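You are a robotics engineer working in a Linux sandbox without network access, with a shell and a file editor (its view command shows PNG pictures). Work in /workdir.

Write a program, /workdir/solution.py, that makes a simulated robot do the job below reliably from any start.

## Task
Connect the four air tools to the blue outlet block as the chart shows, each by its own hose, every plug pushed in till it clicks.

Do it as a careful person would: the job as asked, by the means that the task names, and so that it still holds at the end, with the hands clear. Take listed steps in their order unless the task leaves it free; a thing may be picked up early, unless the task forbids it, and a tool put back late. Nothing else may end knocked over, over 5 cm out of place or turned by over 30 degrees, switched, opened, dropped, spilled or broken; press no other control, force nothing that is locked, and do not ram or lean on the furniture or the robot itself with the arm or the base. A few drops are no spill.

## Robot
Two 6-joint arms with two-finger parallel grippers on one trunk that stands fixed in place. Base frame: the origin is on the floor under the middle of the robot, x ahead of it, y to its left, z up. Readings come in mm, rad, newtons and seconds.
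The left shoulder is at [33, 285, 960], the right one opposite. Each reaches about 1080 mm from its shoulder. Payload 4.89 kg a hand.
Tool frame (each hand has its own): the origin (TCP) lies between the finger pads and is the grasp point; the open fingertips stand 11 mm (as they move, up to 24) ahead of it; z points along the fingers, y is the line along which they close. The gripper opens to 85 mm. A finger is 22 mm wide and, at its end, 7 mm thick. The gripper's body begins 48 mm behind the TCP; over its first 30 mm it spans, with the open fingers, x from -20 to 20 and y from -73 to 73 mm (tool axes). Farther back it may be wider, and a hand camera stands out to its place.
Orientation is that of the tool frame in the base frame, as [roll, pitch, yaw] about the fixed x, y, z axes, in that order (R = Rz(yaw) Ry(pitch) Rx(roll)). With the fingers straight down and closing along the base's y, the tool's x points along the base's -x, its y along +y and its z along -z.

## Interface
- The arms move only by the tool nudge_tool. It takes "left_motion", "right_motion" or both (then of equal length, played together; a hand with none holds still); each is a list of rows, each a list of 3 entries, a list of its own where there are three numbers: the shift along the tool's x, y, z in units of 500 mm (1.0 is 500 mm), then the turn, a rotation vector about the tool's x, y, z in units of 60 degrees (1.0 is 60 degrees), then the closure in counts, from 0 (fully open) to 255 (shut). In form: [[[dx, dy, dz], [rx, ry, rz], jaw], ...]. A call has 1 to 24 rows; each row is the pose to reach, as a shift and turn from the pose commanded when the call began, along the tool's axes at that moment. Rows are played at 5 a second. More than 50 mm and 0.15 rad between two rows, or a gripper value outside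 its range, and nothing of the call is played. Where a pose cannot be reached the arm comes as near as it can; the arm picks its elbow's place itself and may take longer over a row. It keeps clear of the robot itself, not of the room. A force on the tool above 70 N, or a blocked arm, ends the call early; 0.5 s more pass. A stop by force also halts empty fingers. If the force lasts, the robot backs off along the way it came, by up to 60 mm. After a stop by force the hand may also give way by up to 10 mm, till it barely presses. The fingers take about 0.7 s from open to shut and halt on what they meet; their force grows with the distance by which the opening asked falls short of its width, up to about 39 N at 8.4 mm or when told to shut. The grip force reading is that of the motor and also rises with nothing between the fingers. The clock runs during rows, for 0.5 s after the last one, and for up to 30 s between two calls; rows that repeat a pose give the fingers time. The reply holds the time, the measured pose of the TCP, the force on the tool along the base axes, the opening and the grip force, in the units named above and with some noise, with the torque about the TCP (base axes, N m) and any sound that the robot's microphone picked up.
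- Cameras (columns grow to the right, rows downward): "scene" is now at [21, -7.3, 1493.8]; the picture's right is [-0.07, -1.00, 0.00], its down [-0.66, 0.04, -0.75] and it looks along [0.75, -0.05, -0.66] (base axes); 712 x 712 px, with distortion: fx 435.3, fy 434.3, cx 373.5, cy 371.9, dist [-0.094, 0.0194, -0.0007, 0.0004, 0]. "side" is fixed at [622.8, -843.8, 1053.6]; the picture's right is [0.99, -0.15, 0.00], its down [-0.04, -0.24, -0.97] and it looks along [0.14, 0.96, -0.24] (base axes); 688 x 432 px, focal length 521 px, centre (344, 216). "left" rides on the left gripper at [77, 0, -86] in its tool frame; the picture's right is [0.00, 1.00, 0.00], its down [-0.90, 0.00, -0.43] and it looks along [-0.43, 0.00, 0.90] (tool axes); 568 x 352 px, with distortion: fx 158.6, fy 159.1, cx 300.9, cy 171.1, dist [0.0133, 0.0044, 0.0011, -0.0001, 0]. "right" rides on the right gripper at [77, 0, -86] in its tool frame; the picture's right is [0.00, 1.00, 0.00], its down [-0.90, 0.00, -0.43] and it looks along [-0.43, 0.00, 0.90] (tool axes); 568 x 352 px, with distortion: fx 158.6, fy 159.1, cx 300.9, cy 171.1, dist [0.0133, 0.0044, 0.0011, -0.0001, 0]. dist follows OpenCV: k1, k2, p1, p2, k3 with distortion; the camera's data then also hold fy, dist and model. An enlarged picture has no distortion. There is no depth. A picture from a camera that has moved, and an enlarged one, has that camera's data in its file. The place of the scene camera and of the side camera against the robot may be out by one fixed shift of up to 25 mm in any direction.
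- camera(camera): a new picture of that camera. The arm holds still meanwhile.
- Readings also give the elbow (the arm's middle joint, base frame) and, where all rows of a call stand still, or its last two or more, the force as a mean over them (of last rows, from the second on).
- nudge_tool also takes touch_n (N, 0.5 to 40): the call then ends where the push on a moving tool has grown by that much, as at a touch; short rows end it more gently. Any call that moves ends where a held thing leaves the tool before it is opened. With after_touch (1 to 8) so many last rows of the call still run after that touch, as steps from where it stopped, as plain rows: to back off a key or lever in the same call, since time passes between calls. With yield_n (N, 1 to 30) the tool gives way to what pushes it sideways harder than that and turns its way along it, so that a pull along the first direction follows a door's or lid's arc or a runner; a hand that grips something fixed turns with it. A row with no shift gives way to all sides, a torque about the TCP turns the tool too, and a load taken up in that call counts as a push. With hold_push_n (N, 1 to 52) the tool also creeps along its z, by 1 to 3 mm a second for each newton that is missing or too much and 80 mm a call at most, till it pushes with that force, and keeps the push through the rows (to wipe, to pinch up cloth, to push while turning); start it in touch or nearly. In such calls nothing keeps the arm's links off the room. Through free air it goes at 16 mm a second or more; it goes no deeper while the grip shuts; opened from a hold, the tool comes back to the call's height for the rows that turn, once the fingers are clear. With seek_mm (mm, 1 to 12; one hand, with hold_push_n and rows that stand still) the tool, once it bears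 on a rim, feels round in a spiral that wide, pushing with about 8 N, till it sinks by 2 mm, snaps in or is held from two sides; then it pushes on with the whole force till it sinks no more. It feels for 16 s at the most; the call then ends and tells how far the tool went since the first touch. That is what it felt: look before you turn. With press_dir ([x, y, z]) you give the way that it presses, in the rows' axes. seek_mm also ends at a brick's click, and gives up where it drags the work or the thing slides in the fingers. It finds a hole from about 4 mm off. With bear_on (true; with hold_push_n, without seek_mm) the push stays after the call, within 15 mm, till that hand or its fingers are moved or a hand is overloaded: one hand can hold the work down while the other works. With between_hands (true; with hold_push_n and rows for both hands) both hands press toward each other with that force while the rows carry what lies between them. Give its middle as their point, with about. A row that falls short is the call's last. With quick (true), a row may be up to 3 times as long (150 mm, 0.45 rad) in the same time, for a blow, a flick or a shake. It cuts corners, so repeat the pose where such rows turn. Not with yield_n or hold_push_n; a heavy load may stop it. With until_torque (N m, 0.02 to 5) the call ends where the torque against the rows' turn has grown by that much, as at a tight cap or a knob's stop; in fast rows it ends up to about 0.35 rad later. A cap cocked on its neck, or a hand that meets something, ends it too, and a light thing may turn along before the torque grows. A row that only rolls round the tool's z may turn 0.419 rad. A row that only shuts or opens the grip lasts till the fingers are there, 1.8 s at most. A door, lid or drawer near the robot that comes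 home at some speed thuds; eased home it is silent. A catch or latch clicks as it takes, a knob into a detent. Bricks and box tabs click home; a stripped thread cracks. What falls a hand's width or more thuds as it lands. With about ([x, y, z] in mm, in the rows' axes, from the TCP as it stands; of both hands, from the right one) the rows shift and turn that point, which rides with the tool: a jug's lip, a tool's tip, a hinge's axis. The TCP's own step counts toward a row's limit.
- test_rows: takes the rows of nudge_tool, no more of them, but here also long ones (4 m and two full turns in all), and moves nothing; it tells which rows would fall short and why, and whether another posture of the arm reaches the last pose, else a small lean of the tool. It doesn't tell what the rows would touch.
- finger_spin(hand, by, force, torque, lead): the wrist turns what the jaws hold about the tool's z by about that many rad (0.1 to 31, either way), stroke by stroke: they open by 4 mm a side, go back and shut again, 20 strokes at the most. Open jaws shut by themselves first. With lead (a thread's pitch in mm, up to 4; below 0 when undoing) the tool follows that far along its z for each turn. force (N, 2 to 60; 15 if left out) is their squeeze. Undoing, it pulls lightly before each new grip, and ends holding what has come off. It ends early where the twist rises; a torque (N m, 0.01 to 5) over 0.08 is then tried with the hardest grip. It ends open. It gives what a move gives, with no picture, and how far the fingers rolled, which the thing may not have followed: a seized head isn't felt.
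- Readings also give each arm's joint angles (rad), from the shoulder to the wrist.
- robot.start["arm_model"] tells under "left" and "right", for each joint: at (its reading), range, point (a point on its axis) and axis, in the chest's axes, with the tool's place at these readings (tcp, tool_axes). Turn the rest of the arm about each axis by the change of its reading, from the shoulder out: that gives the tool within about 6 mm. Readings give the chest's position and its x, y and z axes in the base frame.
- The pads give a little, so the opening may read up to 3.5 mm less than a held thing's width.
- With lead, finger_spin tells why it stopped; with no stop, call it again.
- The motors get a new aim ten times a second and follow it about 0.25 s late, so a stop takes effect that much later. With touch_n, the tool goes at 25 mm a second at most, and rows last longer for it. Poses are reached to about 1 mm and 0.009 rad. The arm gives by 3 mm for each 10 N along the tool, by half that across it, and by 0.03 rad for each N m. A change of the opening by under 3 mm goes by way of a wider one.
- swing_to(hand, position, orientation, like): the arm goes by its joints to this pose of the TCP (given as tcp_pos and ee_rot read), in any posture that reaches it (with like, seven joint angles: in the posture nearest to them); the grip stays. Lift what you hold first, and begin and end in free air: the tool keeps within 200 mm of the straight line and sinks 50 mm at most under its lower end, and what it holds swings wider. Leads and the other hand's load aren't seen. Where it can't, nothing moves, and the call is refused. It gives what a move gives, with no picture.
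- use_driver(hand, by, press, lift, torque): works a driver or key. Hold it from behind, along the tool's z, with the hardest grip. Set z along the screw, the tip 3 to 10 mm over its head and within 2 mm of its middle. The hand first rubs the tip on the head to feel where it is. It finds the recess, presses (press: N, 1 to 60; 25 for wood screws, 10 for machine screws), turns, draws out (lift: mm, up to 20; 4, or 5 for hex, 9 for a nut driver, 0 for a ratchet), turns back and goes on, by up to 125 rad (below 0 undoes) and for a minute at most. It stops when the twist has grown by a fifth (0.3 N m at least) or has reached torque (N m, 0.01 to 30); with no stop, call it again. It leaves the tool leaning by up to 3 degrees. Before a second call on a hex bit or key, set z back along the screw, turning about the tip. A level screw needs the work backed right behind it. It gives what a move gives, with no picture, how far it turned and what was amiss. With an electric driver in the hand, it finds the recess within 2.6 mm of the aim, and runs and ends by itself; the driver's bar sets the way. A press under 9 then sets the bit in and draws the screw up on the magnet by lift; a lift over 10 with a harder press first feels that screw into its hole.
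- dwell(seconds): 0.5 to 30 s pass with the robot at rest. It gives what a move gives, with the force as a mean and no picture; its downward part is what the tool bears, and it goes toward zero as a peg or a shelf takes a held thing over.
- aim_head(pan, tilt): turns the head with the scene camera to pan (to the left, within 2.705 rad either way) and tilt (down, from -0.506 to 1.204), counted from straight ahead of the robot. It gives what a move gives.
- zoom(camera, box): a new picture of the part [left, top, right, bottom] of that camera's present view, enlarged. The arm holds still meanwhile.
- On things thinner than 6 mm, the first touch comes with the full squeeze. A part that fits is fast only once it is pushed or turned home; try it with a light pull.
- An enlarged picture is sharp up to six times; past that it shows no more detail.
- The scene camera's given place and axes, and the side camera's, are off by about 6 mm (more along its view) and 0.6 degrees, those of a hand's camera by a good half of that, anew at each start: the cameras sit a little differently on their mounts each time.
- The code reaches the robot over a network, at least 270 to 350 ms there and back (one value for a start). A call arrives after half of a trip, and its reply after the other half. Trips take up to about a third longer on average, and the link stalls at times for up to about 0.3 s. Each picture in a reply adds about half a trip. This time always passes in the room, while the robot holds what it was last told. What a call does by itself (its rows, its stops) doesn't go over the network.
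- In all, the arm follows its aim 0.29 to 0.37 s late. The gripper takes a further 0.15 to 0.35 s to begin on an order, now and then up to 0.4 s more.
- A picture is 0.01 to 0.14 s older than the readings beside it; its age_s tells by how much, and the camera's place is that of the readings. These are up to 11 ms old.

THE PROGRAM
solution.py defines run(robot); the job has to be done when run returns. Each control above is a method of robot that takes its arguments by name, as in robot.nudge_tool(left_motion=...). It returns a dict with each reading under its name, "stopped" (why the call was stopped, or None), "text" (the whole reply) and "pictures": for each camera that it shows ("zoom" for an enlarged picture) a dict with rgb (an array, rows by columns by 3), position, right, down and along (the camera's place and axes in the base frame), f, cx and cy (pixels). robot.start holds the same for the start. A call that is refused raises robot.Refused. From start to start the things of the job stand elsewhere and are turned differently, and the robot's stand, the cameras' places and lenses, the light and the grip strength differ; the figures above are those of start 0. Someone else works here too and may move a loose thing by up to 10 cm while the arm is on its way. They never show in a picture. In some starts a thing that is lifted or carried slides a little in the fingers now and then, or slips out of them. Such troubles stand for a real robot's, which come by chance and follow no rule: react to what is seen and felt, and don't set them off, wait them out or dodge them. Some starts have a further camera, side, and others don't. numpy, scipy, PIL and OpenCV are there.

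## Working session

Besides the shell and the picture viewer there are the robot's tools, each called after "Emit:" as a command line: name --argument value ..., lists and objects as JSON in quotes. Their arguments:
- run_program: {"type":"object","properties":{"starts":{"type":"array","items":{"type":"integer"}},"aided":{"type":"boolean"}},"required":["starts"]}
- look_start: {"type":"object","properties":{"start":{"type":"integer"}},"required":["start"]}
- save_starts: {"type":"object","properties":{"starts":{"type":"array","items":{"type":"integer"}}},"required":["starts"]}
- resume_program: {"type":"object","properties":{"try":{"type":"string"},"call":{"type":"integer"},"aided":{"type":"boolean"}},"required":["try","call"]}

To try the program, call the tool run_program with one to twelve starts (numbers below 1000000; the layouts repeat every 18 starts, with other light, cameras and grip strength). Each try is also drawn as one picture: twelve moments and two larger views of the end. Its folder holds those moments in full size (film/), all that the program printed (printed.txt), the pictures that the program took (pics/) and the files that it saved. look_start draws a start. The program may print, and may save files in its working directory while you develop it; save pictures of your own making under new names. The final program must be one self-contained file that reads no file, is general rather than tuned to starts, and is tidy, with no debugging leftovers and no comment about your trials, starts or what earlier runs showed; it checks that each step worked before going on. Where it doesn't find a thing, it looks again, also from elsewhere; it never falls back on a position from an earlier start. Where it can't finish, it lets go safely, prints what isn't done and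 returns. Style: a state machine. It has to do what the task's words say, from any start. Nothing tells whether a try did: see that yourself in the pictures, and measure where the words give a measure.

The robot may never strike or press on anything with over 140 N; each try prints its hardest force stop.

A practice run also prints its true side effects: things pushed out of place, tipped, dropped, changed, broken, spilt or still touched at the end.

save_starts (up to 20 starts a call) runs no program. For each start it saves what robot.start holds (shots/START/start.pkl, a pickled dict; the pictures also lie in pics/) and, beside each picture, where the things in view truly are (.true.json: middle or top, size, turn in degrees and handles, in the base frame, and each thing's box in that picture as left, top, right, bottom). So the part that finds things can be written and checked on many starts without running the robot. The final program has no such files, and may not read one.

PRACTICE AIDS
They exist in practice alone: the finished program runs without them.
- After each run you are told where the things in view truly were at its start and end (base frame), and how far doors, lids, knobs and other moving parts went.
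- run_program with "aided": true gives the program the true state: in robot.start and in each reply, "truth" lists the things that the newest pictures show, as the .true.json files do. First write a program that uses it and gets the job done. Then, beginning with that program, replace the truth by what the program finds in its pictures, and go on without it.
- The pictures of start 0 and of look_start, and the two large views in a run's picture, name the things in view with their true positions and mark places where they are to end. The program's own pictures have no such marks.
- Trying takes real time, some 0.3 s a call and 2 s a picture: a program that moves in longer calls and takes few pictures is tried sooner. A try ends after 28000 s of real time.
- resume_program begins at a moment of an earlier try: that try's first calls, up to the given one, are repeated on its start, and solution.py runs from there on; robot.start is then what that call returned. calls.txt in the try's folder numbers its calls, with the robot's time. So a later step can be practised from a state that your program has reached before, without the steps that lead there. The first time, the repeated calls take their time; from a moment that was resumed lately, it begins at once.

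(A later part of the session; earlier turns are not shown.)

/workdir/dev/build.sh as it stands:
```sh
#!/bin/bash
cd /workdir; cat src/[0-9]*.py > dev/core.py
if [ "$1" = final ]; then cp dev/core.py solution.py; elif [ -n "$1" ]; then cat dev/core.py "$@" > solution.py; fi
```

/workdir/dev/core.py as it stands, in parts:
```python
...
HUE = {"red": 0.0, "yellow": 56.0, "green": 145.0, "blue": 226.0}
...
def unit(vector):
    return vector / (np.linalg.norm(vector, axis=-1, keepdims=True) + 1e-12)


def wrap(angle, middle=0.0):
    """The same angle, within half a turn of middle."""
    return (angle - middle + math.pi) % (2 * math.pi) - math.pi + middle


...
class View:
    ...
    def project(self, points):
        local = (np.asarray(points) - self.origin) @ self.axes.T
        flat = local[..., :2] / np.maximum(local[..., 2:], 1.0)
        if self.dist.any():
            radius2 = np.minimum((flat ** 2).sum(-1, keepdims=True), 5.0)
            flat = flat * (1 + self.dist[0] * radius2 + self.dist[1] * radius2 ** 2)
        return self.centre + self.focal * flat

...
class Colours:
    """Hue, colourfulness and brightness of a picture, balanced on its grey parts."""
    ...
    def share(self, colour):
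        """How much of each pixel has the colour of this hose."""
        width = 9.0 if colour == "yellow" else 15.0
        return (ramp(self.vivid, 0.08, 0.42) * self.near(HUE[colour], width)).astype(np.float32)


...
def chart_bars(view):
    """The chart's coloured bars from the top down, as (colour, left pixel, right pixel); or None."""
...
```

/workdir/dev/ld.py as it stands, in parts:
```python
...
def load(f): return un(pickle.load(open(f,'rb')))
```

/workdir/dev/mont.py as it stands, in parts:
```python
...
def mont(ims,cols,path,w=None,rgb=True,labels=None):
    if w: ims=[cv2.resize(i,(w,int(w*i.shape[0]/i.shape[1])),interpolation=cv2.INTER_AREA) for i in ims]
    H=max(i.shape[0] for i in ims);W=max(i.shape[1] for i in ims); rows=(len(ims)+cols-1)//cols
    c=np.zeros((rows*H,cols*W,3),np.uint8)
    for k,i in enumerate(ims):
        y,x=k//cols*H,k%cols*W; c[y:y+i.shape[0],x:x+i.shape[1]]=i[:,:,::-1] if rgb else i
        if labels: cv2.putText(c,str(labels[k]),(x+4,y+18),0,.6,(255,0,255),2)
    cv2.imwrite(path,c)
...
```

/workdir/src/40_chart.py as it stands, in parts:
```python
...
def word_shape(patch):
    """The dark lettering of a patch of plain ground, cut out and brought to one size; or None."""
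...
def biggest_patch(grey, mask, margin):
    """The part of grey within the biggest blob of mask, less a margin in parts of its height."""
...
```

```bash
cd /workdir && cat src/30_row.py src/40_chart.py
```

```text
# ---------------------------------------------------------------------------------------
# The row of couplers
# ---------------------------------------------------------------------------------------

@dataclass
class Row:
    """The couplers: middle of the row of holes, and the heading in which plugs go in."""

    middle: np.ndarray
    yaw: float
    offsets: np.ndarray

    @property
    def bench(self):
        return self.middle[2] - COUPLER_HEIGHT

    @property
    def axes(self):
        return np.array([heading_vector(self.yaw), heading_vector(self.yaw + math.pi / 2), UP])

    @property
    def holes(self):
        return self.middle + np.outer(self.offsets, self.axes[1])

    def point(self, ahead, left, height):
        """From the row's own frame (ahead of the holes, to the left, over the bench)."""
        local = np.stack(np.broadcast_arrays(ahead, left, height), -1)
        return self.middle + (local - COUPLER_HEIGHT * UP) @ self.axes

    def local(self, points):
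        return (points - self.middle) @ self.axes.T + COUPLER_HEIGHT * UP

    def boxes(self):
        """The block, the holders and the couplers, as spans in the row's own frame."""
        boxes = [((21, 64), (-109, 109), (0, 77)), ((11, 70), (-124, 124), (0, 5))]
        for index, left in enumerate(self.offsets):
            boxes.append(((0, 22 if index in OUTLETS else 44), (left - 10, left + 10), (33, 53)))
            if index in TOOLS:
                boxes.append(((10, 80), (left - 30, left + 30), (0, 27)))
                boxes.append(((41, 66), (left - 26, left + 26), (0, 63)))
        return boxes

    def solid(self):
        """Points that fill those boxes."""
        grids = [np.meshgrid(*[np.linspace(low, high, 2 + int((high - low) / 6)) for low, high in box])
                 for box in self.boxes()]
        return np.concatenate([self.point(*grid).reshape(-1, 3) for grid in grids])


def block_candidates(view):
    """Pixel boxes of the broad blue things in a wide picture, those with most brass on them first."""
    colours = Colours(view.rgb)
    blue = ((colours.near(HUE["blue"] + 2, 10.0) > 0.5) & (colours.vivid > 0.12)).astype(np.uint8)
    blue = cv2.morphologyEx(blue, cv2.MORPH_CLOSE, np.ones((3, 13), np.uint8))
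    blue = cv2.morphologyEx(blue, cv2.MORPH_OPEN, np.ones((11, 11), np.uint8))
    count, labels, stats, _ = cv2.connectedComponentsWithStats(blue)
    brass = np.bincount(labels.ravel(), (colours.near(BRASS_HUE, 15.0) * colours.vivid).ravel(), count)
    ranked = sorted(range(1, count), key=lambda k: -brass[k])
    return [np.array([left, top, left + width, top + height], float) for left, top, width, height, _ in stats[ranked[:4]]]


def row_from_outlets(view):
    """The row, from four evenly spaced holes in a picture of the block; None if they aren't there."""
    holes = find_holes(view)
    best, least = None, 0.4
    for four in itertools.combinations(holes[np.argsort(holes[:, 0])][:9], 4):
        pixels = np.array(four)[:, :2]
        span = COUPLER_OFFSETS[OUTLETS[0]] - COUPLER_OFFSETS[OUTLETS[-1]]
        scale = math.dist(pixels[0], pixels[-1]) / span
        if abs(np.median(np.array(four)[:, 2]) / scale - HOLE_WIDTH) > 2.5:
            continue
        ray = view.rays(pixels.mean(0))[0]
        guess = view.origin + ray * view.focal[0] / scale / (ray @ view.axes[2])
        fit = least_squares(lambda x: (view.project(Row(x[:3], x[3], COUPLER_OFFSETS).holes[OUTLETS])
                                       - pixels).ravel() / scale, [*guess, 0.0], x_scale=[1, 1, 1, 0.01])
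        if np.abs(fit.fun).max() < least + 0.4:
            best, least = Row(fit.x[:3], fit.x[3], COUPLER_OFFSETS), np.abs(fit.fun).max() - 0.4
    return best


def match_holes(view, row, reach):
    """Pairs of coupler number and pixel, for holes seen within reach (mm) of where they should be."""
    found = find_holes(view)
    expected, scale = view.project(row.holes), view.scale(row.holes)
    pairs = []
    for *pixel, width in found:
        off = np.linalg.norm(expected - pixel, axis=1) / scale
        index = int(off.argmin())
        if off[index] < reach and 0.75 < width / scale[index] / HOLE_WIDTH < 1.7:
            pairs.append((index, np.array(pixel)))
    return pairs


def adjust(row, sightings):
    """Fit the row and each hand camera's mount to sightings (hand, view, coupler, pixel).

    Returns the row, the mounts and each sighting's remaining error in mm.
    """
    def unpack(x):
        fitted = Row(row.middle + x[:3], row.yaw + x[3] / 200, COUPLER_OFFSETS + x[4:12])
        return fitted, {hand: x[k:k + 6] / [1, 1, 1, 200, 200, 200] for hand, k in zip(SIDE, (12, 18))}

    def errors(x):
        fitted, mounts = unpack(x)
        holes = fitted.holes
        return np.array([(view.remounted(mounts[hand]).project(holes[index]) - pixel) / view.scale(holes[index])
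                         for hand, view, index, pixel in sightings])

    spread = np.r_[[50.0] * 3, 20.0, [0.5] * 8, [5.0] * 3, [2.0] * 3, [5.0] * 3, [2.0] * 3]
    x = np.zeros(24)
    for softness in (20.0, 2.0):
        x = least_squares(lambda x: np.r_[errors(x).ravel() / 0.15, x / spread], x,
                          loss="soft_l1", f_scale=softness).x
    return *unpack(x), np.linalg.norm(errors(x), axis=1)


# ---------------------------------------------------------------------------------------
# The chart and the labels
# ---------------------------------------------------------------------------------------

def chart_bars(view):
    """The chart's coloured bars from the top down, as (colour, left pixel, right pixel); or None."""
    colours, choices = Colours(view.rgb), []
    for colour in HUE:
        mask = (colours.share(colour) > 0.45).astype(np.uint8)
        bars = []
        for outline in cv2.findContours(mask, cv2.RETR_EXTERNAL, cv2.CHAIN_APPROX_NONE)[0]:
            middle, sides, angle = cv2.minAreaRect(outline)
            length, width = max(sides), min(sides)
            if length > 30 and 6 * width < length < 30 * width and cv2.contourArea(outline) > 0.6 * length * width:
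                turn = math.radians(angle if sides[0] > sides[1] else angle + 90)
                half = heading_vector(turn)[:2] * math.copysign(length / 2, math.cos(turn))
                bars.append((colour, middle - half, middle + half))
        choices.append(bars)

    def unevenness(bars):
        ends = np.array([bar[1:] for bar in bars])
        return np.abs(np.diff(ends, 2, axis=0)).max() / math.dist(*ends[0])

    stacks = [sorted(bars, key=lambda bar: bar[1][1]) for bars in itertools.product(*choices)]
    return min((bars for bars in stacks if unevenness(bars) < 0.1), key=unevenness, default=None)


def word_shape(patch):
    """The dark lettering of a patch of plain ground, cut out and brought to one size; or None."""
    if min(patch.shape) < 8:
        return None
    ground, ink = np.percentile(patch, [85, 3])
    lettering = ramp(patch, ground, ink - 1e-3)
    rows = np.flatnonzero(lettering.mean(1) > 0.5 * np.percentile(lettering.mean(1), 85))
    if ink > 0.7 * ground or len(rows) < 5:
        return None
    lettering = lettering[rows[0]:rows[-1] + 1]
    columns = np.flatnonzero(lettering.max(0) > 0.55)
    if len(columns) < 10:
        return None
    shape = blur(cv2.resize(lettering[:, columns[0]:columns[-1] + 1], (96, 16), interpolation=cv2.INTER_AREA), 0.9)
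    return (shape - shape.mean()) / shape.std()


def biggest_patch(grey, mask, margin):
    """The part of grey within the biggest blob of mask, less a margin in parts of its height."""
    count, _, stats, _ = cv2.connectedComponentsWithStats(mask.astype(np.uint8))
    if count < 2:
        return grey[:0]
    left, top, width, height, _ = max(stats[1:], key=lambda stat: stat[2] * stat[3])
    edge = round(margin * height)
    return grey[top + edge:top + height - edge, left + edge // 2 + 1:left + width - edge // 2 - 1]


def chart_words(view, bars):
    """For each bar, the shapes of the words in the frames at its left and right ends."""
    grid = np.array([[(0, line), (1, line)] for line in range(len(bars))], float).reshape(-1, 2)
    to_pixels = cv2.findHomography(grid, np.array([bar[1:] for bar in bars]).reshape(-1, 2))[0]
    grey = view.rgb.astype(np.float32).mean(-1)
    words = []
    for line in range(len(bars)):
        words.append([])
        for low, high in ((-0.7, 0.01), (0.99, 1.95)):
            mesh = np.dstack(np.meshgrid(np.arange(low, high, 0.004), line + np.arange(-0.5, 0.5, 0.0125)))
            strip = cv2.remap(grey, cv2.perspectiveTransform(mesh, to_pixels).astype(np.float32), None, cv2.INTER_CUBIC)
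            paper = cv2.morphologyEx(strip, cv2.MORPH_CLOSE, np.ones((25, 25), np.uint8))
            frame = strip < 0.84 * paper
            words[-1].append(word_shape(biggest_patch(strip, frame, 0.16)))
    return words


def label_word(view, row, coupler):
    """The shape of the word on the white label on top of a coupler's block or holder."""
    near, far, height, half = (19, 62, 77, 24.5) if coupler in OUTLETS else (34, 74, 61, 31)
    left, ahead = np.meshgrid(row.offsets[coupler] + np.arange(half, -half, -0.25), np.arange(far, near, -0.3))
    strip = view.sample(view.rgb.min(-1).astype(np.float32), row.point(ahead, left, height))
    white = strip > 0.8 * np.percentile(strip, 93)
    return word_shape(biggest_patch(strip, cv2.morphologyEx(white.astype(np.uint8), cv2.MORPH_OPEN, np.ones((3, 3))), 0.1))


def word_distance(one, other):
    """How unlike two words look, when their letters may differ in width."""
    cost = ((one.T[:, None] - other.T[None]) ** 2).mean(-1)
    total = np.full((len(cost) + 2,) * 2, np.inf)
    total[1, 1] = 0.0
    for i, line in enumerate(cost, start=2):
        before = cost[max(i - 3, 0)]
        total[i, 2:] = 2 * line + np.minimum.reduce([total[i - 1, 1:-1], total[i - 1, :-2] + np.roll(line, 1),
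                                                     total[i - 2, 1:-1] + before])
    return total[-1, -1] / len(cost) / 2


def pair_words(on_chart, on_labels):
    """For each word of the chart the number of its label; None unless one pairing is clearly the best."""
    if any(word is None for word in [*on_chart, *on_labels]):
        return None
    cost = np.array([[word_distance(word, label) for label in on_labels] for word in on_chart])
    lines = np.arange(len(cost))
    best, second = sorted(itertools.permutations(lines), key=lambda order: cost[lines, order].sum())[:2]
    clear = cost[lines, second].sum() - cost[lines, best].sum() > 0.03
    return best if clear and cost[lines, best].max() < 0.7 else None


def read_connections(chart_view, label_views, row):
    """For each hose colour its two couplers, the left one first; None if something can't be read."""
    bars = chart_bars(chart_view)
    if bars is None:
        return None
    words = chart_words(chart_view, bars)
    couplers = []
    for end, group in enumerate((OUTLETS, TOOLS)):
        labels = [label_word(label_views[k], row, k) for k in group]
        order = pair_words([pair[end] for pair in words], labels)
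        if order is None:
            return None
        couplers.append([group[k] for k in order])
    return {bar[0]: sorted(pair) for bar, *pair in zip(bars, *couplers)}
```

```bash
cd /workdir && cat src/60_body.py dev/e5.py dev/ld.py dev/mont.py dev/tchart.py
```

```text
# ---------------------------------------------------------------------------------------
# Arms and cameras
# ---------------------------------------------------------------------------------------

@dataclass
class Pose:
    """A place of the TCP.  The hand faces along yaw, its camera behind, its tips tilted ahead."""

    tcp: np.ndarray
    yaw: float = 0.0
    tilt: float = 0.0

    @property
    def axes(self):
        """The tool's x, y and z axes, as rows."""
        along = heading_vector(self.yaw, self.tilt - math.pi / 2)
        across = heading_vector(self.yaw + math.pi / 2)
        return np.array([np.cross(across, along), across, along])

    def shifted(self, shift):
        return replace(self, tcp=self.tcp + shift)

    def at_height(self, z):
        return self.shifted((z - self.tcp[2]) * UP)

    def toward(self, other, part):
        return Pose(self.tcp + part * (other.tcp - self.tcp), self.yaw + part * (other.yaw - self.yaw),
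                    self.tilt + part * (other.tilt - self.tilt))


class Body:
    """The robot's arms and cameras, driven by poses in the base frame."""

    def __init__(self, robot):
        self.robot = robot
        self.reading = robot.start
        self.sounds = []
        self.wide = {name: View.of(picture) for name, picture in robot.start["pictures"].items()}
        self.mount = {name: np.zeros(6) for name in self.wide}
        self.gap_asked = dict.fromkeys(SIDE, FULL_GAP)
        self.aim, self.lens = {}, {}
        for hand in SIDE:
            self.aim[hand] = Pose(np.zeros(3))
            self.take_over(hand)
            tcp, axes = self.measured(hand)
            self.lens[hand] = (axes @ (self.wide[hand].origin - tcp), self.wide[hand].axes @ axes.T)

    def call(self, name, **arguments):
        reply = getattr(self.robot, name)(**arguments)
        if "left_tcp_pos" in reply:
            self.reading = reply
        if reply.get("heard"):
            self.sounds.append(str(reply["heard"]))
        return reply

    def measured(self, hand):
        """The TCP and the tool's axes (rows) as last read."""
        axes = Rotation.from_euler("xyz", self.reading[hand + "_ee_rot"]).as_matrix().T
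        return np.array(self.reading[hand + "_tcp_pos"], float), axes

    def pose(self, hand):
        tcp, axes = self.measured(hand)
        yaw = wrap(math.atan2(axes[1, 1], axes[1, 0]) - math.pi / 2, self.aim[hand][0].yaw)
        return Pose(tcp, yaw, math.atan2(axes[2] @ heading_vector(yaw), -axes[2, 2]))

    def take_over(self, hand):
        """Count further moves from where the hand is measured to be."""
        self.aim[hand] = (self.aim[hand] if isinstance(self.aim[hand], Pose) else self.aim[hand][0], None)
        self.aim[hand] = (self.pose(hand), self.measured(hand)[1])

    def force(self, hand):
        return np.array(self.reading.get(hand + "_mean force", self.reading[hand + "_force"]), float)

    def gap(self, hand):
        return float(self.reading[hand + "_finger_gap"])

    def move(self, paths, step=40.0, turn=0.13, rest=0, gaps=None, **options):
        """Move the hands through lists of poses, then rest for some rows.  False if stopped early."""
        self.gap_asked.update(gaps or {})
        plans = {}
        for hand, path in paths.items():
            plans[hand], last = [], self.aim[hand][0]
            for goal in path:
                angle = math.hypot(goal.yaw - last.yaw, goal.tilt - last.tilt)
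                count = max(1, math.ceil(max(math.dist(goal.tcp, last.tcp) / step, angle / turn)))
                plans[hand] += [last.toward(goal, (k + 1) / count) for k in range(count)]
                last = goal
        total = max(map(len, plans.values())) + rest
        for first in range(0, total, 24):
            motions = {}
            for hand, plan in plans.items():
                poses = [plan[min(k, len(plan) - 1)] for k in range(first, min(total, first + 24))]
                motions[hand + "_motion"] = [self.row_for(hand, pose) for pose in poses]
                self.aim[hand] = (poses[-1], poses[-1].axes)
            if self.call("nudge_tool", **motions, **options)["stopped"]:
                for hand in paths:
                    self.take_over(hand)
                return False
        return True

    def row_for(self, hand, pose):
        start, axes = self.aim[hand]
        turn = Rotation.from_matrix(axes @ pose.axes.T).as_rotvec() / math.radians(60)
        closure = np.interp(self.gap_asked[hand], [0, 13.3, 27, 35, FULL_GAP], [255, 215, 175, 150, 0])
        return [(axes @ (pose.tcp - start.tcp) / 500).tolist(), turn.tolist(), round(closure)]

    def settle(self, hand, goal, within=0.7):
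        """Take out what a move through free air has left undone."""
        for _ in range(3):
            tcp, axes = self.measured(hand)
            if math.dist(tcp, goal.tcp) < within and np.abs(axes - goal.axes).max() < 0.012:
                return True
            self.take_over(hand)
            self.move({hand: [goal]}, step=15.0)
        return math.dist(self.measured(hand)[0], goal.tcp) < 3 * within

    def look(self, camera):
        self.wide[camera] = View.of(self.call("camera", camera=camera)["pictures"][camera])
        return self.wide[camera].remounted(self.mount[camera])

    def zoom(self, camera, box):
        """An enlarged picture of at least this box, as far as the camera's field goes."""
        size = self.wide[camera].size
        box = np.clip(np.reshape(box, (2, 2)), 0, size)
        half = size * np.clip(((box[1] - box[0]) / size).max(), 1 / 6, 0.98) / 2
        middle = np.clip(box.mean(0), half, size - half)
        reply = self.call("zoom", camera=camera, box=[round(v) for v in (*(middle - half), *(middle + half))])
        return View.of(reply["pictures"]["zoom"]).remounted(self.mount[camera])

    def zoom_on(self, camera, points):
        """An enlarged picture that holds these points."""
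        view = self.wide[camera]
        if camera in SIDE:
            (tcp, axes), (offset, lens_axes) = self.measured(camera), self.lens[camera]
            view = replace(view, origin=tcp + offset @ axes, axes=lens_axes @ axes)
        pixels = view.remounted(self.mount[camera]).project(np.reshape(points, (-1, 3)))
        return self.zoom(camera, [pixels.min(0), pixels.max(0)])


def corners(*spans):
    """The corners of a box, as one array for each coordinate."""
    return np.array(list(itertools.product(*spans)), float).T


import pickle
def looking_at(row,left,yaw,tilt,distance,rise):
    target=row.point(0,left,COUPLER_HEIGHT)
    eye=target-distance*heading_vector(row.yaw+yaw,-rise)
    pose=Pose(eye,row.yaw+yaw,tilt)
    return pose.shifted(-np.array([77,0,-86.])@pose.axes)
def run(robot):
    b=Body(robot); D={}
    b.move({h:[Pose(np.array([560,s*450,1090.]))] for h,s in SIDE.items()})
    v=b.look('scene'); D['wide']=v; row=None
    for box in block_candidates(v):
        z=b.zoom('scene',box+np.array([-1,-1,1,1])*8); row=row_from_outlets(z); print(box,row)
        if row: break
    D['block']=z; D['row0']=row
    if row is None:
        pickle.dump(D,open('d.pkl','wb')); return
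    D['tools']=[b.zoom_on('scene',row.point(*corners((-10,80),(s*110,s*275),(20,80)))) for s in (1,-1)]
    D['chart']=b.zoom_on('scene',row.point(*corners((120,300),(-330,330),(30,260))))
    S=[];D['cal']=[]
    r=math.radians
    for left,yaw,tilt,dist,rise,half in ((130,0,r(35),270,r(38),150),(170,r(45),r(20),200,r(50),90),(170,0,0,180,r(60),110),(170,-r(45),r(20),200,r(50),90)):
        b.move({h:[looking_at(row,s*left,yaw,tilt,dist,rise)] for h,s in SIDE.items()},rest=1)
        for h,s in SIDE.items():
            v=b.zoom_on(h,row.point(*corners((-15,15),(s*left-half,s*left+half),(25,60)))); D['cal'].append((h,v))
            S+=[(h,v,*m) for m in match_holes(v,row,40)]
    row,mounts,err=adjust(row,S); print(row,mounts,np.round(err,2))
    b.mount.update(mounts); D['row']=row; D['mounts']=mounts; D['survey']=[]
    for ahead,left,height,tilt in ((-150,215,300,0),(-330,300,260,r(25))):
        P={}
        for h,s in SIDE.items():
            pose=Pose(row.point(ahead,s*left,height),row.yaw,tilt); P[h]=[pose.shifted(-np.array([77,0,-86.])@pose.axes)]
        b.move(P,rest=1)
        for h,s in SIDE.items():
            D['survey'].append((h,b.zoom_on(h,row.point(*corners((-240,20),(-s*40,s*490),(0,))))))
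    D['truth']=b.call('camera',camera='scene').get('truth')
    pickle.dump(D,open('d.pkl','wb'))
import pickle,core,numpy as np
np.set_printoptions(precision=2,suppress=True,linewidth=200)
def un(x):
    if isinstance(x,dict):
        if '__c' in x: return getattr(core,x['__c'])(**{k:un(v) for k,v in x.items() if k!='__c'})
        return {k:un(v) for k,v in x.items()}
    if isinstance(x,list): return [un(v) for v in x]
    return x
def load(f): return un(pickle.load(open(f,'rb')))
import cv2,numpy as np,sys
def mont(ims,cols,path,w=None,rgb=True,labels=None):
    if w: ims=[cv2.resize(i,(w,int(w*i.shape[0]/i.shape[1])),interpolation=cv2.INTER_AREA) for i in ims]
    H=max(i.shape[0] for i in ims);W=max(i.shape[1] for i in ims); rows=(len(ims)+cols-1)//cols
    c=np.zeros((rows*H,cols*W,3),np.uint8)
    for k,i in enumerate(ims):
        y,x=k//cols*H,k%cols*W; c[y:y+i.shape[0],x:x+i.shape[1]]=i[:,:,::-1] if rgb else i
        if labels: cv2.putText(c,str(labels[k]),(x+4,y+18),0,.6,(255,0,255),2)
    cv2.imwrite(path,c)
if __name__=='__main__':
    fs=sys.argv[3:]; mont([cv2.imread(f) for f in fs],int(sys.argv[1]),'/workdir/dev/a.png',int(sys.argv[2]) or None,False,[f.split('/')[-1][:-4] for f in fs])
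from ld import *
from core import *
from mont import mont
import sys
ims=[]
for f in sys.argv[1:]:
    D=load(f); row=D['row0']; lv=[D['tools'][0]]*2+[D['block']]*4+[D['tools'][1]]*2
    print(f,read_connections(D['chart'],lv,row))
    bars=chart_bars(D['chart']); W=chart_words(D['chart'],bars)
    L=[label_word(lv[k],row,k) for k in range(8)]
    for e,g in enumerate((OUTLETS,TOOLS)):
        try: print(np.array([[word_distance(w[e],L[k]) for k in g] for w in W]).ravel())
        except Exception as x: print(x)
    for w in [w[0] for w in W]+[w[1] for w in W]+L:
        ims.append(np.zeros((34,196,3),np.uint8) if w is None else np.pad(cv2.resize(np.clip(100+w*70,0,255).astype(np.uint8),None,fx=2,fy=2),((1,1),(2,2)))[...,None].repeat(3,2))
mont(ims,8,'a.png')
```

```bash
cd /workdir/dev && cat > t1.py <<'EOF'
from ld import *
from core import *
from mont import mont
ims=[]
for s in (18,19,20):
    D=load(f'../runs/007_start{s}/d.pkl'); view=D['chart']; bars=chart_bars(view)
    grid = np.array([[(0, line), (1, line)] for line in range(len(bars))], float).reshape(-1, 2)
    to_pixels = cv2.findHomography(grid, np.array([bar[1:] for bar in bars]).reshape(-1, 2))[0]
    grey = view.rgb.astype(np.float32).mean(-1)
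    for low, high in ((-0.7, 0.01), (0.99, 1.95)):
        for line in range(4):
            mesh = np.dstack(np.meshgrid(np.arange(low, high, 0.004), line + np.arange(-0.5, 0.5, 0.0125)))
            strip = cv2.remap(grey, cv2.perspectiveTransform(mesh, to_pixels).astype(np.float32), None, cv2.INTER_CUBIC)
            ims.append(np.pad(np.clip(strip,0,255).astype(np.uint8),2)[...,None].repeat(3,2))
mont(ims,4,'a.png')
EOF
python t1.py
```

```text
(no output)
```

View /workdir/dev/a.png

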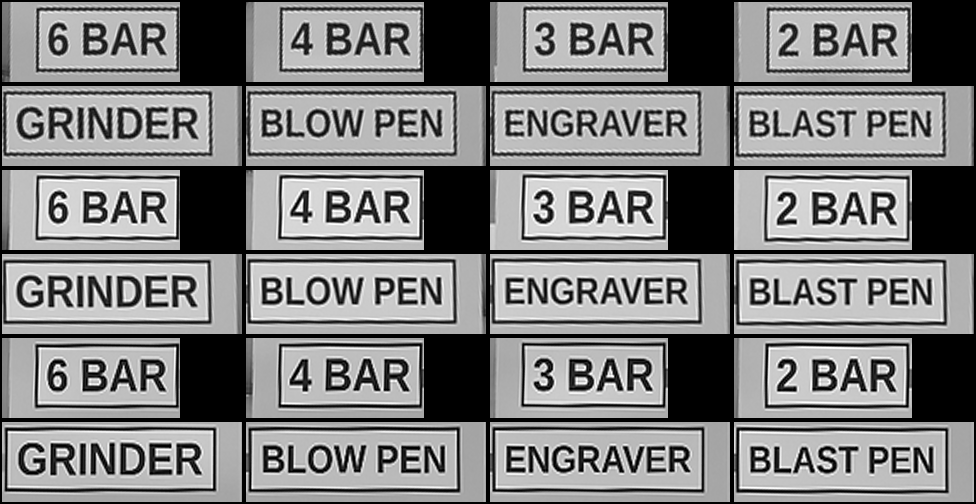

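```bash
cd /workdir/dev && python - <<'EOF'
import re
p='../src/40_chart.py'; s=open(p).read()
s=s.replace('''        for low, high in ((-0.7, 0.01), (0.99, 1.95)):''','''        for low, high in ((-0.7, 0.04), (0.96, 1.95)):''')
s=s.replace('''            frame = strip < 0.84 * paper
            words[-1].append(word_shape(biggest_patch(strip, frame, 0.16)))
''','''            inside = np.pad(strip > 0.84 * paper, 1, constant_values=True).astype(np.uint8)
            cv2.floodFill(inside, None, (0, 0), 0)
            words[-1].append(word_shape(biggest_patch(strip, inside[1:-1, 1:-1], 0.1)))
''')
open(p,'w').write(s)
EOF
./build.sh; python tchart.py ../runs/007_start{18,19,20}/d.pkl
```

```text
../runs/007_start18/d.pkl {'yellow': [1, 5], 'blue': [4, 7], 'red': [0, 3], 'green': [2, 6]}
[0.34 0.2  0.26 0.09 0.4  0.3  0.09 0.31 0.21 0.09 0.31 0.23 0.1  0.19 0.4  0.32]
[0.76 0.16 0.95 0.83 0.8  0.73 0.48 0.18 0.18 0.74 0.93 0.83 0.93 0.85 0.15 0.53]
../runs/007_start19/d.pkl {'yellow': [1, 5], 'blue': [4, 7], 'red': [0, 3], 'green': [2, 6]}
[0.34 0.2  0.27 0.08 0.38 0.31 0.08 0.33 0.2  0.08 0.31 0.21 0.09 0.18 0.36 0.31]
[0.76 0.14 0.96 0.8  0.81 0.73 0.5  0.15 0.18 0.73 0.92 0.83 0.96 0.83 0.13 0.5 ]
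../runs/007_start20/d.pkl {'yellow': [1, 5], 'blue': [4, 7], 'red': [0, 3], 'green': [2, 6]}
[0.33 0.2  0.27 0.09 0.38 0.31 0.11 0.34 0.2  0.09 0.32 0.23 0.1  0.21 0.39 0.37]
[0.78 0.18 0.94 0.86 0.84 0.71 0.49 0.16 0.19 0.75 0.95 0.84 0.99 0.86 0.15 0.5 ]
```

View /workdir/dev/a.png

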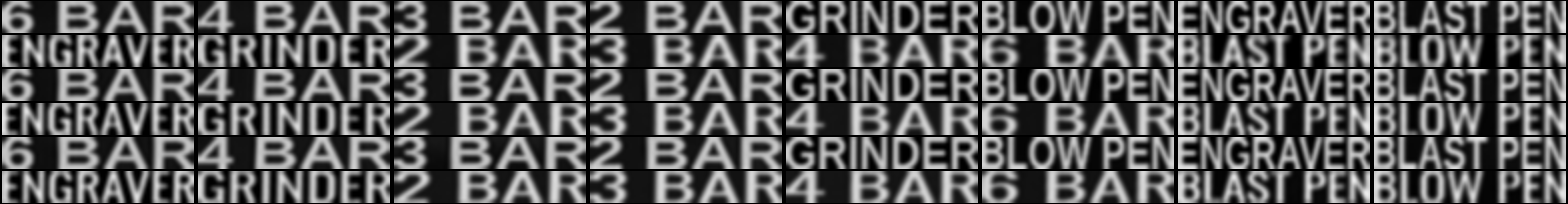

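```bash
cd /workdir/dev && cat > t2.py <<'EOF'
from ld import *
from core import *
from mont import mont
ims=[]
for s in (18,19,20):
    D=load(f'../runs/007_start{s}/d.pkl')
    for h,v in D['survey']: ims.append(v.rgb); print(v.rgb.shape,v.focal,v.origin)
    print(D['row']); print(D['truth'])
mont(ims,4,'a.png',w=480)
EOF
python t2.py
```

```text
(351, 568, 3) [243.9 243.9] [ 732.77  171.6  1042.91]
(351, 568, 3) [234.7 234.7] [ 732.22 -253.44 1037.69]
(351, 568, 3) [248.1 248.1] [ 552.37  256.1  1003.3 ]
(351, 568, 3) [239. 239.] [ 554.74 -339.95  997.31]
Row(middle=array([883.24, -39.94, 784.67]), yaw=np.float64(-0.0010888244938173184), offsets=array([ 224.1 ,  159.47,   74.9 ,   25.1 ,  -24.91,  -74.72, -159.74, -224.82]))
[{'name': 'yellow air hose', 'centre': [849.0, -77.0, 743.0], 'corners': [[865.0, -296.0, 747.0], [816.0, 140.0, 747.0], [816.0, 140.0, 747.0], [865.0, -296.0, 747.0]], 'top_z': 747.0}, {'name': 'yellow plug', 'centre': [812.0, 159.0, 747.0], 'size': [14.0, 16.0, 44.0], 'yaw': 72.0, 'tilt': 90, 'foot_top_z': [740.0, 754.0]}, {'name': 'yellow plug', 'centre': [865.0, -316.0, 747.0], 'size': [14.0, 16.0, 44.0], 'yaw': 56.0, 'tilt': 90, 'foot_top_z': [740.0, 754.0]}, {'name': 'blue air hose', 'centre': [711.0, -135.0, 743.0], 'corners': [[725.0, -354.0, 747.0], [698.0, 85.0, 747.0], [698.0, 85.0, 747.0], [725.0, -354.0, 747.0]], 'top_z': 747.0}, {'name': 'blue plug', 'centre': [696.0, 105.0, 747.0], 'size': [14.0, 16.0, 44.0], 'yaw': 33.0, 'tilt': 90, 'foot_top_z': [740.0, 754.0]}, {'name': 'blue plug', 'centre': [727.0, -374.0, 747.0], 'size': [14.0, 16.0, 44.0], 'yaw': 107.0, 'tilt': 90, 'foot_top_z': [740.0, 754.0]}, {'name': 'red air hose', 'centre': [861.0, 81.0, 743.0], 'corners': [[886.0, -137.0, 747.0], [836.0, 300.0, 747.0], [836.0, 300.0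, 747.0], [886.0, -137.0, 747.0]], 'top_z': 747.0}, {'name': 'red plug', 'centre': [834.0, 320.0, 747.0], 'size': [14.0, 16.0, 44.0], 'yaw': 107.0, 'tilt': 90, 'foot_top_z': [740.0, 754.0]}, {'name': 'red plug', 'centre': [889.0, -157.0, 747.0], 'size': [14.0, 16.0, 44.0], 'yaw': 114.0, 'tilt': 90, 'foot_top_z': [740.0, 754.0]}, {'name': 'green air hose', 'centre': [788.0, -8.0, 743.0], 'corners': [[843.0, -222.0, 747.0], [734.0, 205.0, 747.0], [734.0, 205.0, 747.0], [843.0, -222.0, 747.0]], 'top_z': 747.0}, {'name': 'green plug', 'centre': [729.0, 224.0, 747.0], 'size': [14.0, 16.0, 44.0], 'yaw': 159.0, 'tilt': 90, 'foot_top_z': [740.0, 754.0]}, {'name': 'green plug', 'centre': [848.0, -241.0, 747.0], 'size': [14.0, 16.0, 44.0], 'yaw': 143.0, 'tilt': 90, 'foot_top_z': [740.0, 754.0]}, {'name': 'scrap tray', 'centre': [888.0, -550.0, 755.0], 'size': [140.0, 120.0, 30.0], 'yaw': -90.0, 'tilt': 0, 'foot_top_z': [740.0, 770.0]}]
(351, 568, 3) [242.8 242.8] [ 631.79  220.48 1044.65]
(351, 568, 3) [241.8 241.8] [ 634.16 -204.66 1042.76]
(351, 568, 3) [247.3 247.3] [ 450.94  303.76 1005.37]
(351, 568, 3) [245.9 245.9] [ 454.13 -290.36 1001.84]
Row(middle=array([782.75,   9.23, 784.8 ]), yaw=np.float64(0.0036201752500856343), offsets=array([ 225.28,  160.35,   75.41,  -24.12,  -25.19,  -75.  , -159.9 , -224.62]))
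[{'name': 'yellow air hose', 'centre': [685.0, 102.0, 743.0], 'corners': [[690.0, -118.0, 747.0], [681.0, 322.0, 747.0], [681.0, 322.0, 747.0], [690.0, -118.0, 747.0]], 'top_z': 747.0}, {'name': 'yellow plug', 'centre': [680.0, 342.0, 747.0], 'size': [14.0, 16.0, 44.0], 'yaw': 29.0, 'tilt': 90, 'foot_top_z': [740.0, 754.0]}, {'name': 'yellow plug', 'centre': [690.0, -137.0, 747.0], 'size': [14.0, 16.0, 44.0], 'yaw': 58.0, 'tilt': 90, 'foot_top_z': [740.0, 754.0]}, {'name': 'blue air hose', 'centre': [608.0, -71.0, 743.0], 'corners': [[621.0, -291.0, 747.0], [596.0, 149.0, 747.0], [596.0, 149.0, 747.0], [621.0, -291.0, 747.0]], 'top_z': 747.0}, {'name': 'blue plug', 'centre': [595.0, 168.0, 747.0], 'size': [14.0, 16.0, 44.0], 'yaw': 53.0, 'tilt': 90, 'foot_top_z': [740.0, 754.0]}, {'name': 'blue plug', 'centre': [622.0, -311.0, 747.0], 'size': [14.0, 16.0, 44.0], 'yaw': 86.0, 'tilt': 90, 'foot_top_z': [740.0, 754.0]}, {'name': 'red air hose', 'centre': [779.0, 134.0, 743.0], 'corners': [[801.0, 353.0, 747.0], [801.0, 353.0, 747.0], [757.0, -85.0, 747.0], [757.0, -85.0, 747.0]], 'top_z': 747.0}, {'name': 'red plug', 'centre': [803.0, 372.0, 747.0], 'size': [14.0, 16.0, 44.0], 'yaw': 112.0, 'tilt': 90, 'foot_top_z': [740.0, 754.0]}, {'name': 'red plug', 'centre': [755.0, -105.0, 747.0], 'size': [14.0, 16.0, 44.0], 'yaw': 119.0, 'tilt': 90, 'foot_top_z': [740.0, 754.0]}, {'name': 'green air hose', 'centre': [635.0, 149.0, 743.0], 'corners': [[642.0, 369.0, 747.0], [642.0, 369.0, 747.0], [628.0, -71.0, 747.0], [628.0, -71.0, 747.0]], 'top_z': 747.0}, {'name': 'green plug', 'centre': [642.0, 389.0, 747.0], 'size': [14.0, 16.0, 44.0], 'yaw': 129.0, 'tilt': 90, 'foot_top_z': [740.0, 754.0]}, {'name': 'green plug', 'centre': [628.0, -90.0, 747.0], 'size': [14.0, 16.0, 44.0], 'yaw':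 126.0, 'tilt': 90, 'foot_top_z': [740.0, 754.0]}, {'name': 'scrap tray', 'centre': [788.0, -500.0, 755.0], 'size': [140.0, 120.0, 30.0], 'yaw': -90.0, 'tilt': 0, 'foot_top_z': [740.0, 770.0]}]
(351, 568, 3) [249.3 249.3] [ 725.7   227.36 1047.61]
(351, 568, 3) [239.7 239.7] [ 734.96 -201.   1040.83]
(351, 568, 3) [254.7 254.7] [ 543.6   313.57 1005.56]
(351, 568, 3) [246. 246.] [ 553.23 -289.79 1001.57]
Row(middle=array([882.37,   9.59, 784.2 ]), yaw=np.float64(0.0018465115018131122), offsets=array([ 225.57,  160.44,   75.12,   25.02,  -25.1 ,  -75.16, -160.38, -225.52]))
[{'name': 'yellow air hose', 'centre': [806.0, 91.0, 748.0], 'corners': [[850.0, -123.0, 747.0], [787.0, 310.0, 748.0], [787.0, 310.0, 748.0], [850.0, -123.0, 747.0]], 'top_z': 757.0}, {'name': 'yellow plug', 'centre': [786.0, 330.0, 747.0], 'size': [14.0, 16.0, 44.0], 'yaw': -175.0, 'tilt': 88, 'foot_top_z': [736.0, 758.0]}, {'name': 'yellow plug', 'centre': [856.0, -142.0, 747.0], 'size': [14.0, 16.0, 44.0], 'yaw': 16.0, 'tilt': 91, 'foot_top_z': [736.0, 758.0]}, {'name': 'blue air hose', 'centre': [764.0, 129.0, 743.0], 'corners': [[835.0, 336.0, 747.0], [835.0, 336.0, 747.0], [715.0, -85.0, 747.0], [715.0, -85.0, 747.0]], 'top_z': 747.0}, {'name': 'blue plug', 'centre': [842.0, 354.0, 747.0], 'size': [14.0, 16.0, 44.0], 'yaw': -61.0, 'tilt': 90, 'foot_top_z': [740.0, 754.0]}, {'name': 'blue plug', 'centre': [711.0, -104.0, 747.0], 'size': [14.0, 16.0, 44.0], 'yaw': -45.0, 'tilt': 90, 'foot_top_z': [740.0, 754.0]}, {'name': 'red air hose', 'centre': [845.0, 67.0, 747.0], 'corners': [[884.0, 284.0, 747.0], [884.0, 284.0, 747.0], [814.0, -151.0, 747.0], [814.0, -151.0, 747.0]], 'top_z': 752.0}, {'name': 'red plug', 'centre': [888.0, 303.0, 747.0], 'size': [14.0, 16.0, 44.0], 'yaw': 169.0, 'tilt': 90,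 'foot_top_z': [737.0, 757.0]}, {'name': 'red plug', 'centre': [810.0, -171.0, 747.0], 'size': [14.0, 16.0, 44.0], 'yaw': -11.0, 'tilt': 90, 'foot_top_z': [737.0, 757.0]}, {'name': 'green air hose', 'centre': [708.0, -50.0, 743.0], 'corners': [[731.0, 169.0, 747.0], [731.0, 169.0, 747.0], [685.0, -269.0, 747.0], [685.0, -269.0, 747.0]], 'top_z': 747.0}, {'name': 'green plug', 'centre': [733.0, 188.0, 747.0], 'size': [14.0, 16.0, 44.0], 'yaw': 139.0, 'tilt': 90, 'foot_top_z': [740.0, 754.0]}, {'name': 'green plug', 'centre': [683.0, -289.0, 747.0], 'size': [14.0, 16.0, 44.0], 'yaw': 129.0, 'tilt': 90, 'foot_top_z': [740.0, 754.0]}, {'name': 'scrap tray', 'centre': [888.0, -500.0, 755.0], 'size': [140.0, 120.0, 30.0], 'yaw': -90.0, 'tilt': 0, 'foot_top_z': [740.0, 770.0]}]
```

View /workdir/dev/a.png

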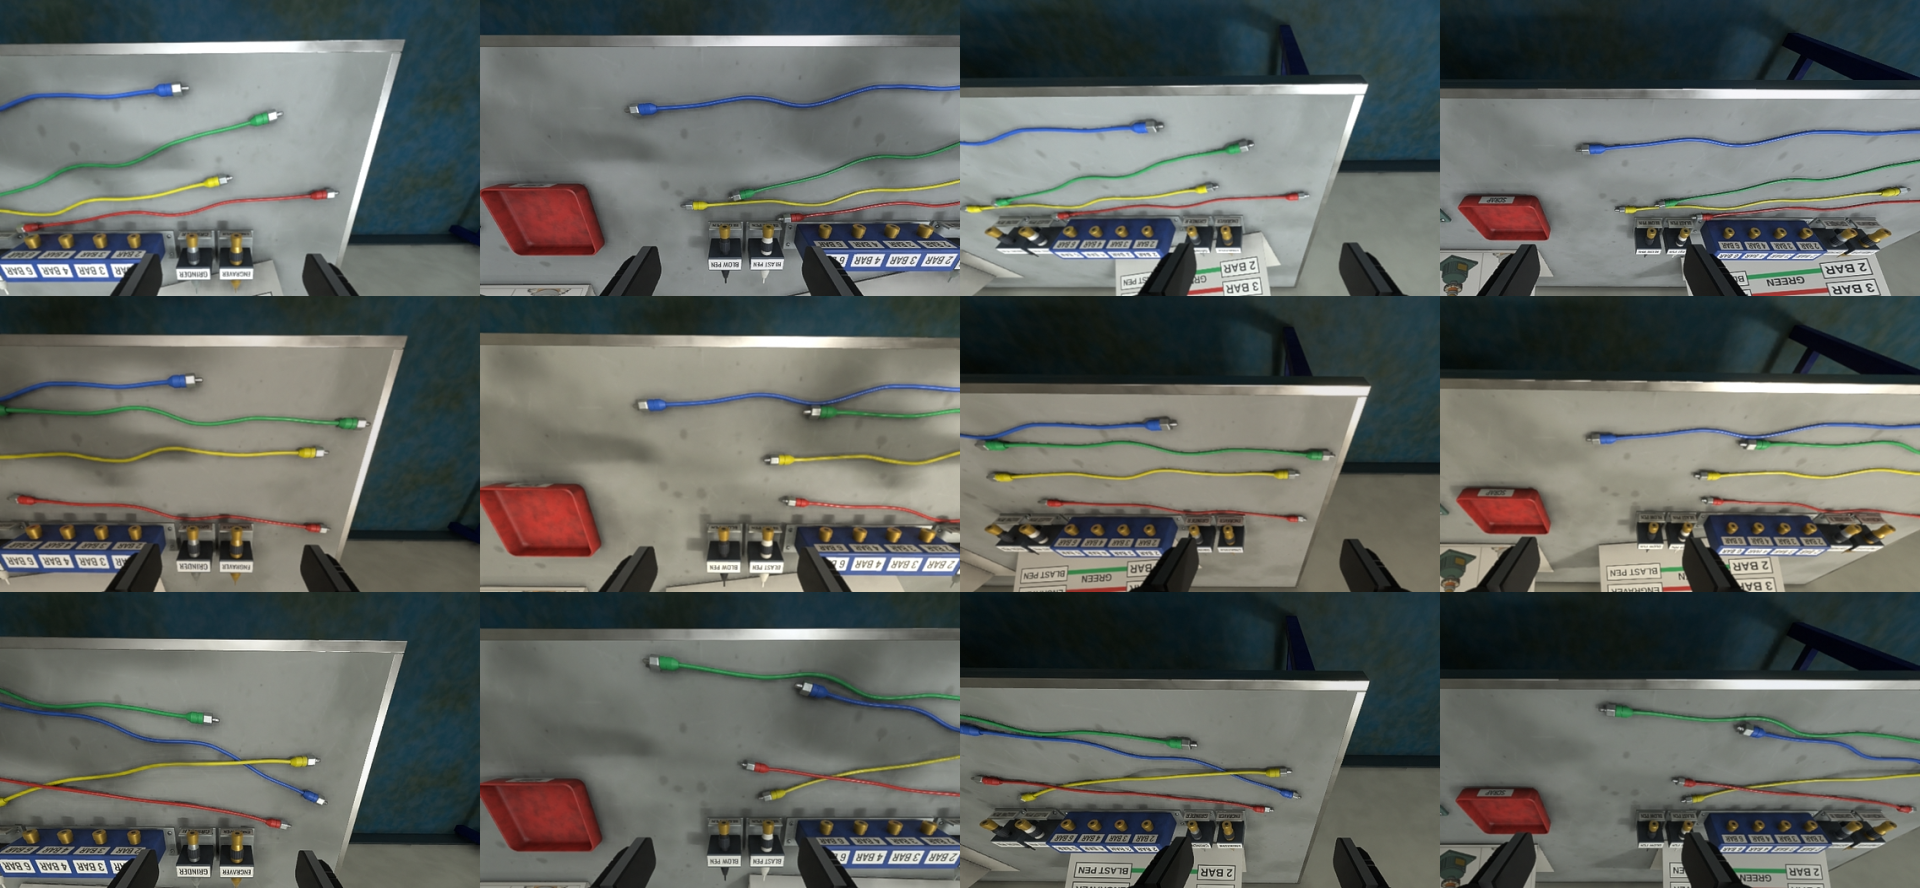

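```bash
cd /workdir/dev && cat > t3.py <<'EOF'
from ld import *
from core import *
from mont import mont
ims=[]
for s in (18,19,20):
    D=load(f'../runs/007_start{s}/d.pkl')
    for k,(h,v) in enumerate(D['survey']):
        C=Colours(v.rgb); out=[]
        for c in HUE:
            P=[np.array(t['centre']) for t in D['truth'] if t['name']==c+' plug']
            vals=[]
            for i in (0,1):
                p=P[i]+unit(P[1-i]-P[i])*7
                px=v.project(p).round().astype(int)
                if (px>3).all() and (px<v.size-3).all():
                    sl=np.s_[px[1]-1:px[1]+2,px[0]-1:px[0]+2]
                    vals.append((np.median(wrap(np.radians(C.hue[sl]),math.radians(HUE[c])))*57.3,np.median(C.vivid[sl]),np.median(C.light[sl])))
            out.append(c[0]+' '+' '.join('%4.0f %.2f %.2f'%x for x in vals[:1]))
        print(s,k,' | '.join(out))
        if k in (0,3):
            im=np.zeros(v.rgb.shape)
            for c,col in zip(HUE,((255,0,0),(255,255,0),(0,255,0),(60,100,255))): im+=C.share(c)[...,None]*col
            ims.append(np.clip(im,0,255).astype(np.uint8))
mont(ims,2,'a.png')
EOF
python t3.py
```

```text
18 0 r    1 0.45 1.24 | y   56 0.60 1.50 | g  142 0.34 1.20 | b  224 0.44 1.37
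18 1 r    1 0.46 1.22 | y   56 0.64 1.45 | g  141 0.38 0.97 | b  223 0.49 1.34
18 2 r    1 0.45 1.22 | y   56 0.61 1.36 | g  141 0.36 1.02 | b  223 0.48 1.27
18 3 r    1 0.42 0.91 | y   56 0.54 1.07 | g  142 0.34 0.76 | b  223 0.46 1.24
19 0 r    1 0.42 1.43 | y   57 0.51 1.58 | g  140 0.31 1.27 | b  224 0.46 1.45
19 1 r    1 0.45 1.44 | y   56 0.56 1.50 | g  139 0.32 0.93 | b  224 0.49 1.41
19 2 r    0 0.42 1.27 | y   56 0.55 1.24 | g  140 0.31 1.08 | b  223 0.49 1.28
19 3 r    0 0.40 1.09 | y   56 0.53 1.34 | g  141 0.33 1.02 | b  225 0.45 1.28
20 0 r    0 0.46 1.48 | y   56 0.51 1.73 | g  141 0.40 1.19 | b  226 0.41 1.49
20 1 r    1 0.47 1.51 | y   56 0.58 1.49 | g  141 0.42 1.19 | b  224 0.46 1.14
20 2 r    1 0.46 1.20 | y   56 0.57 1.37 | g  141 0.38 1.16 | b  226 0.43 1.40
20 3 r   -1 0.38 1.39 | y   55 0.51 1.44 | g  141 0.36 1.15 | b  226 0.40 1.49
```

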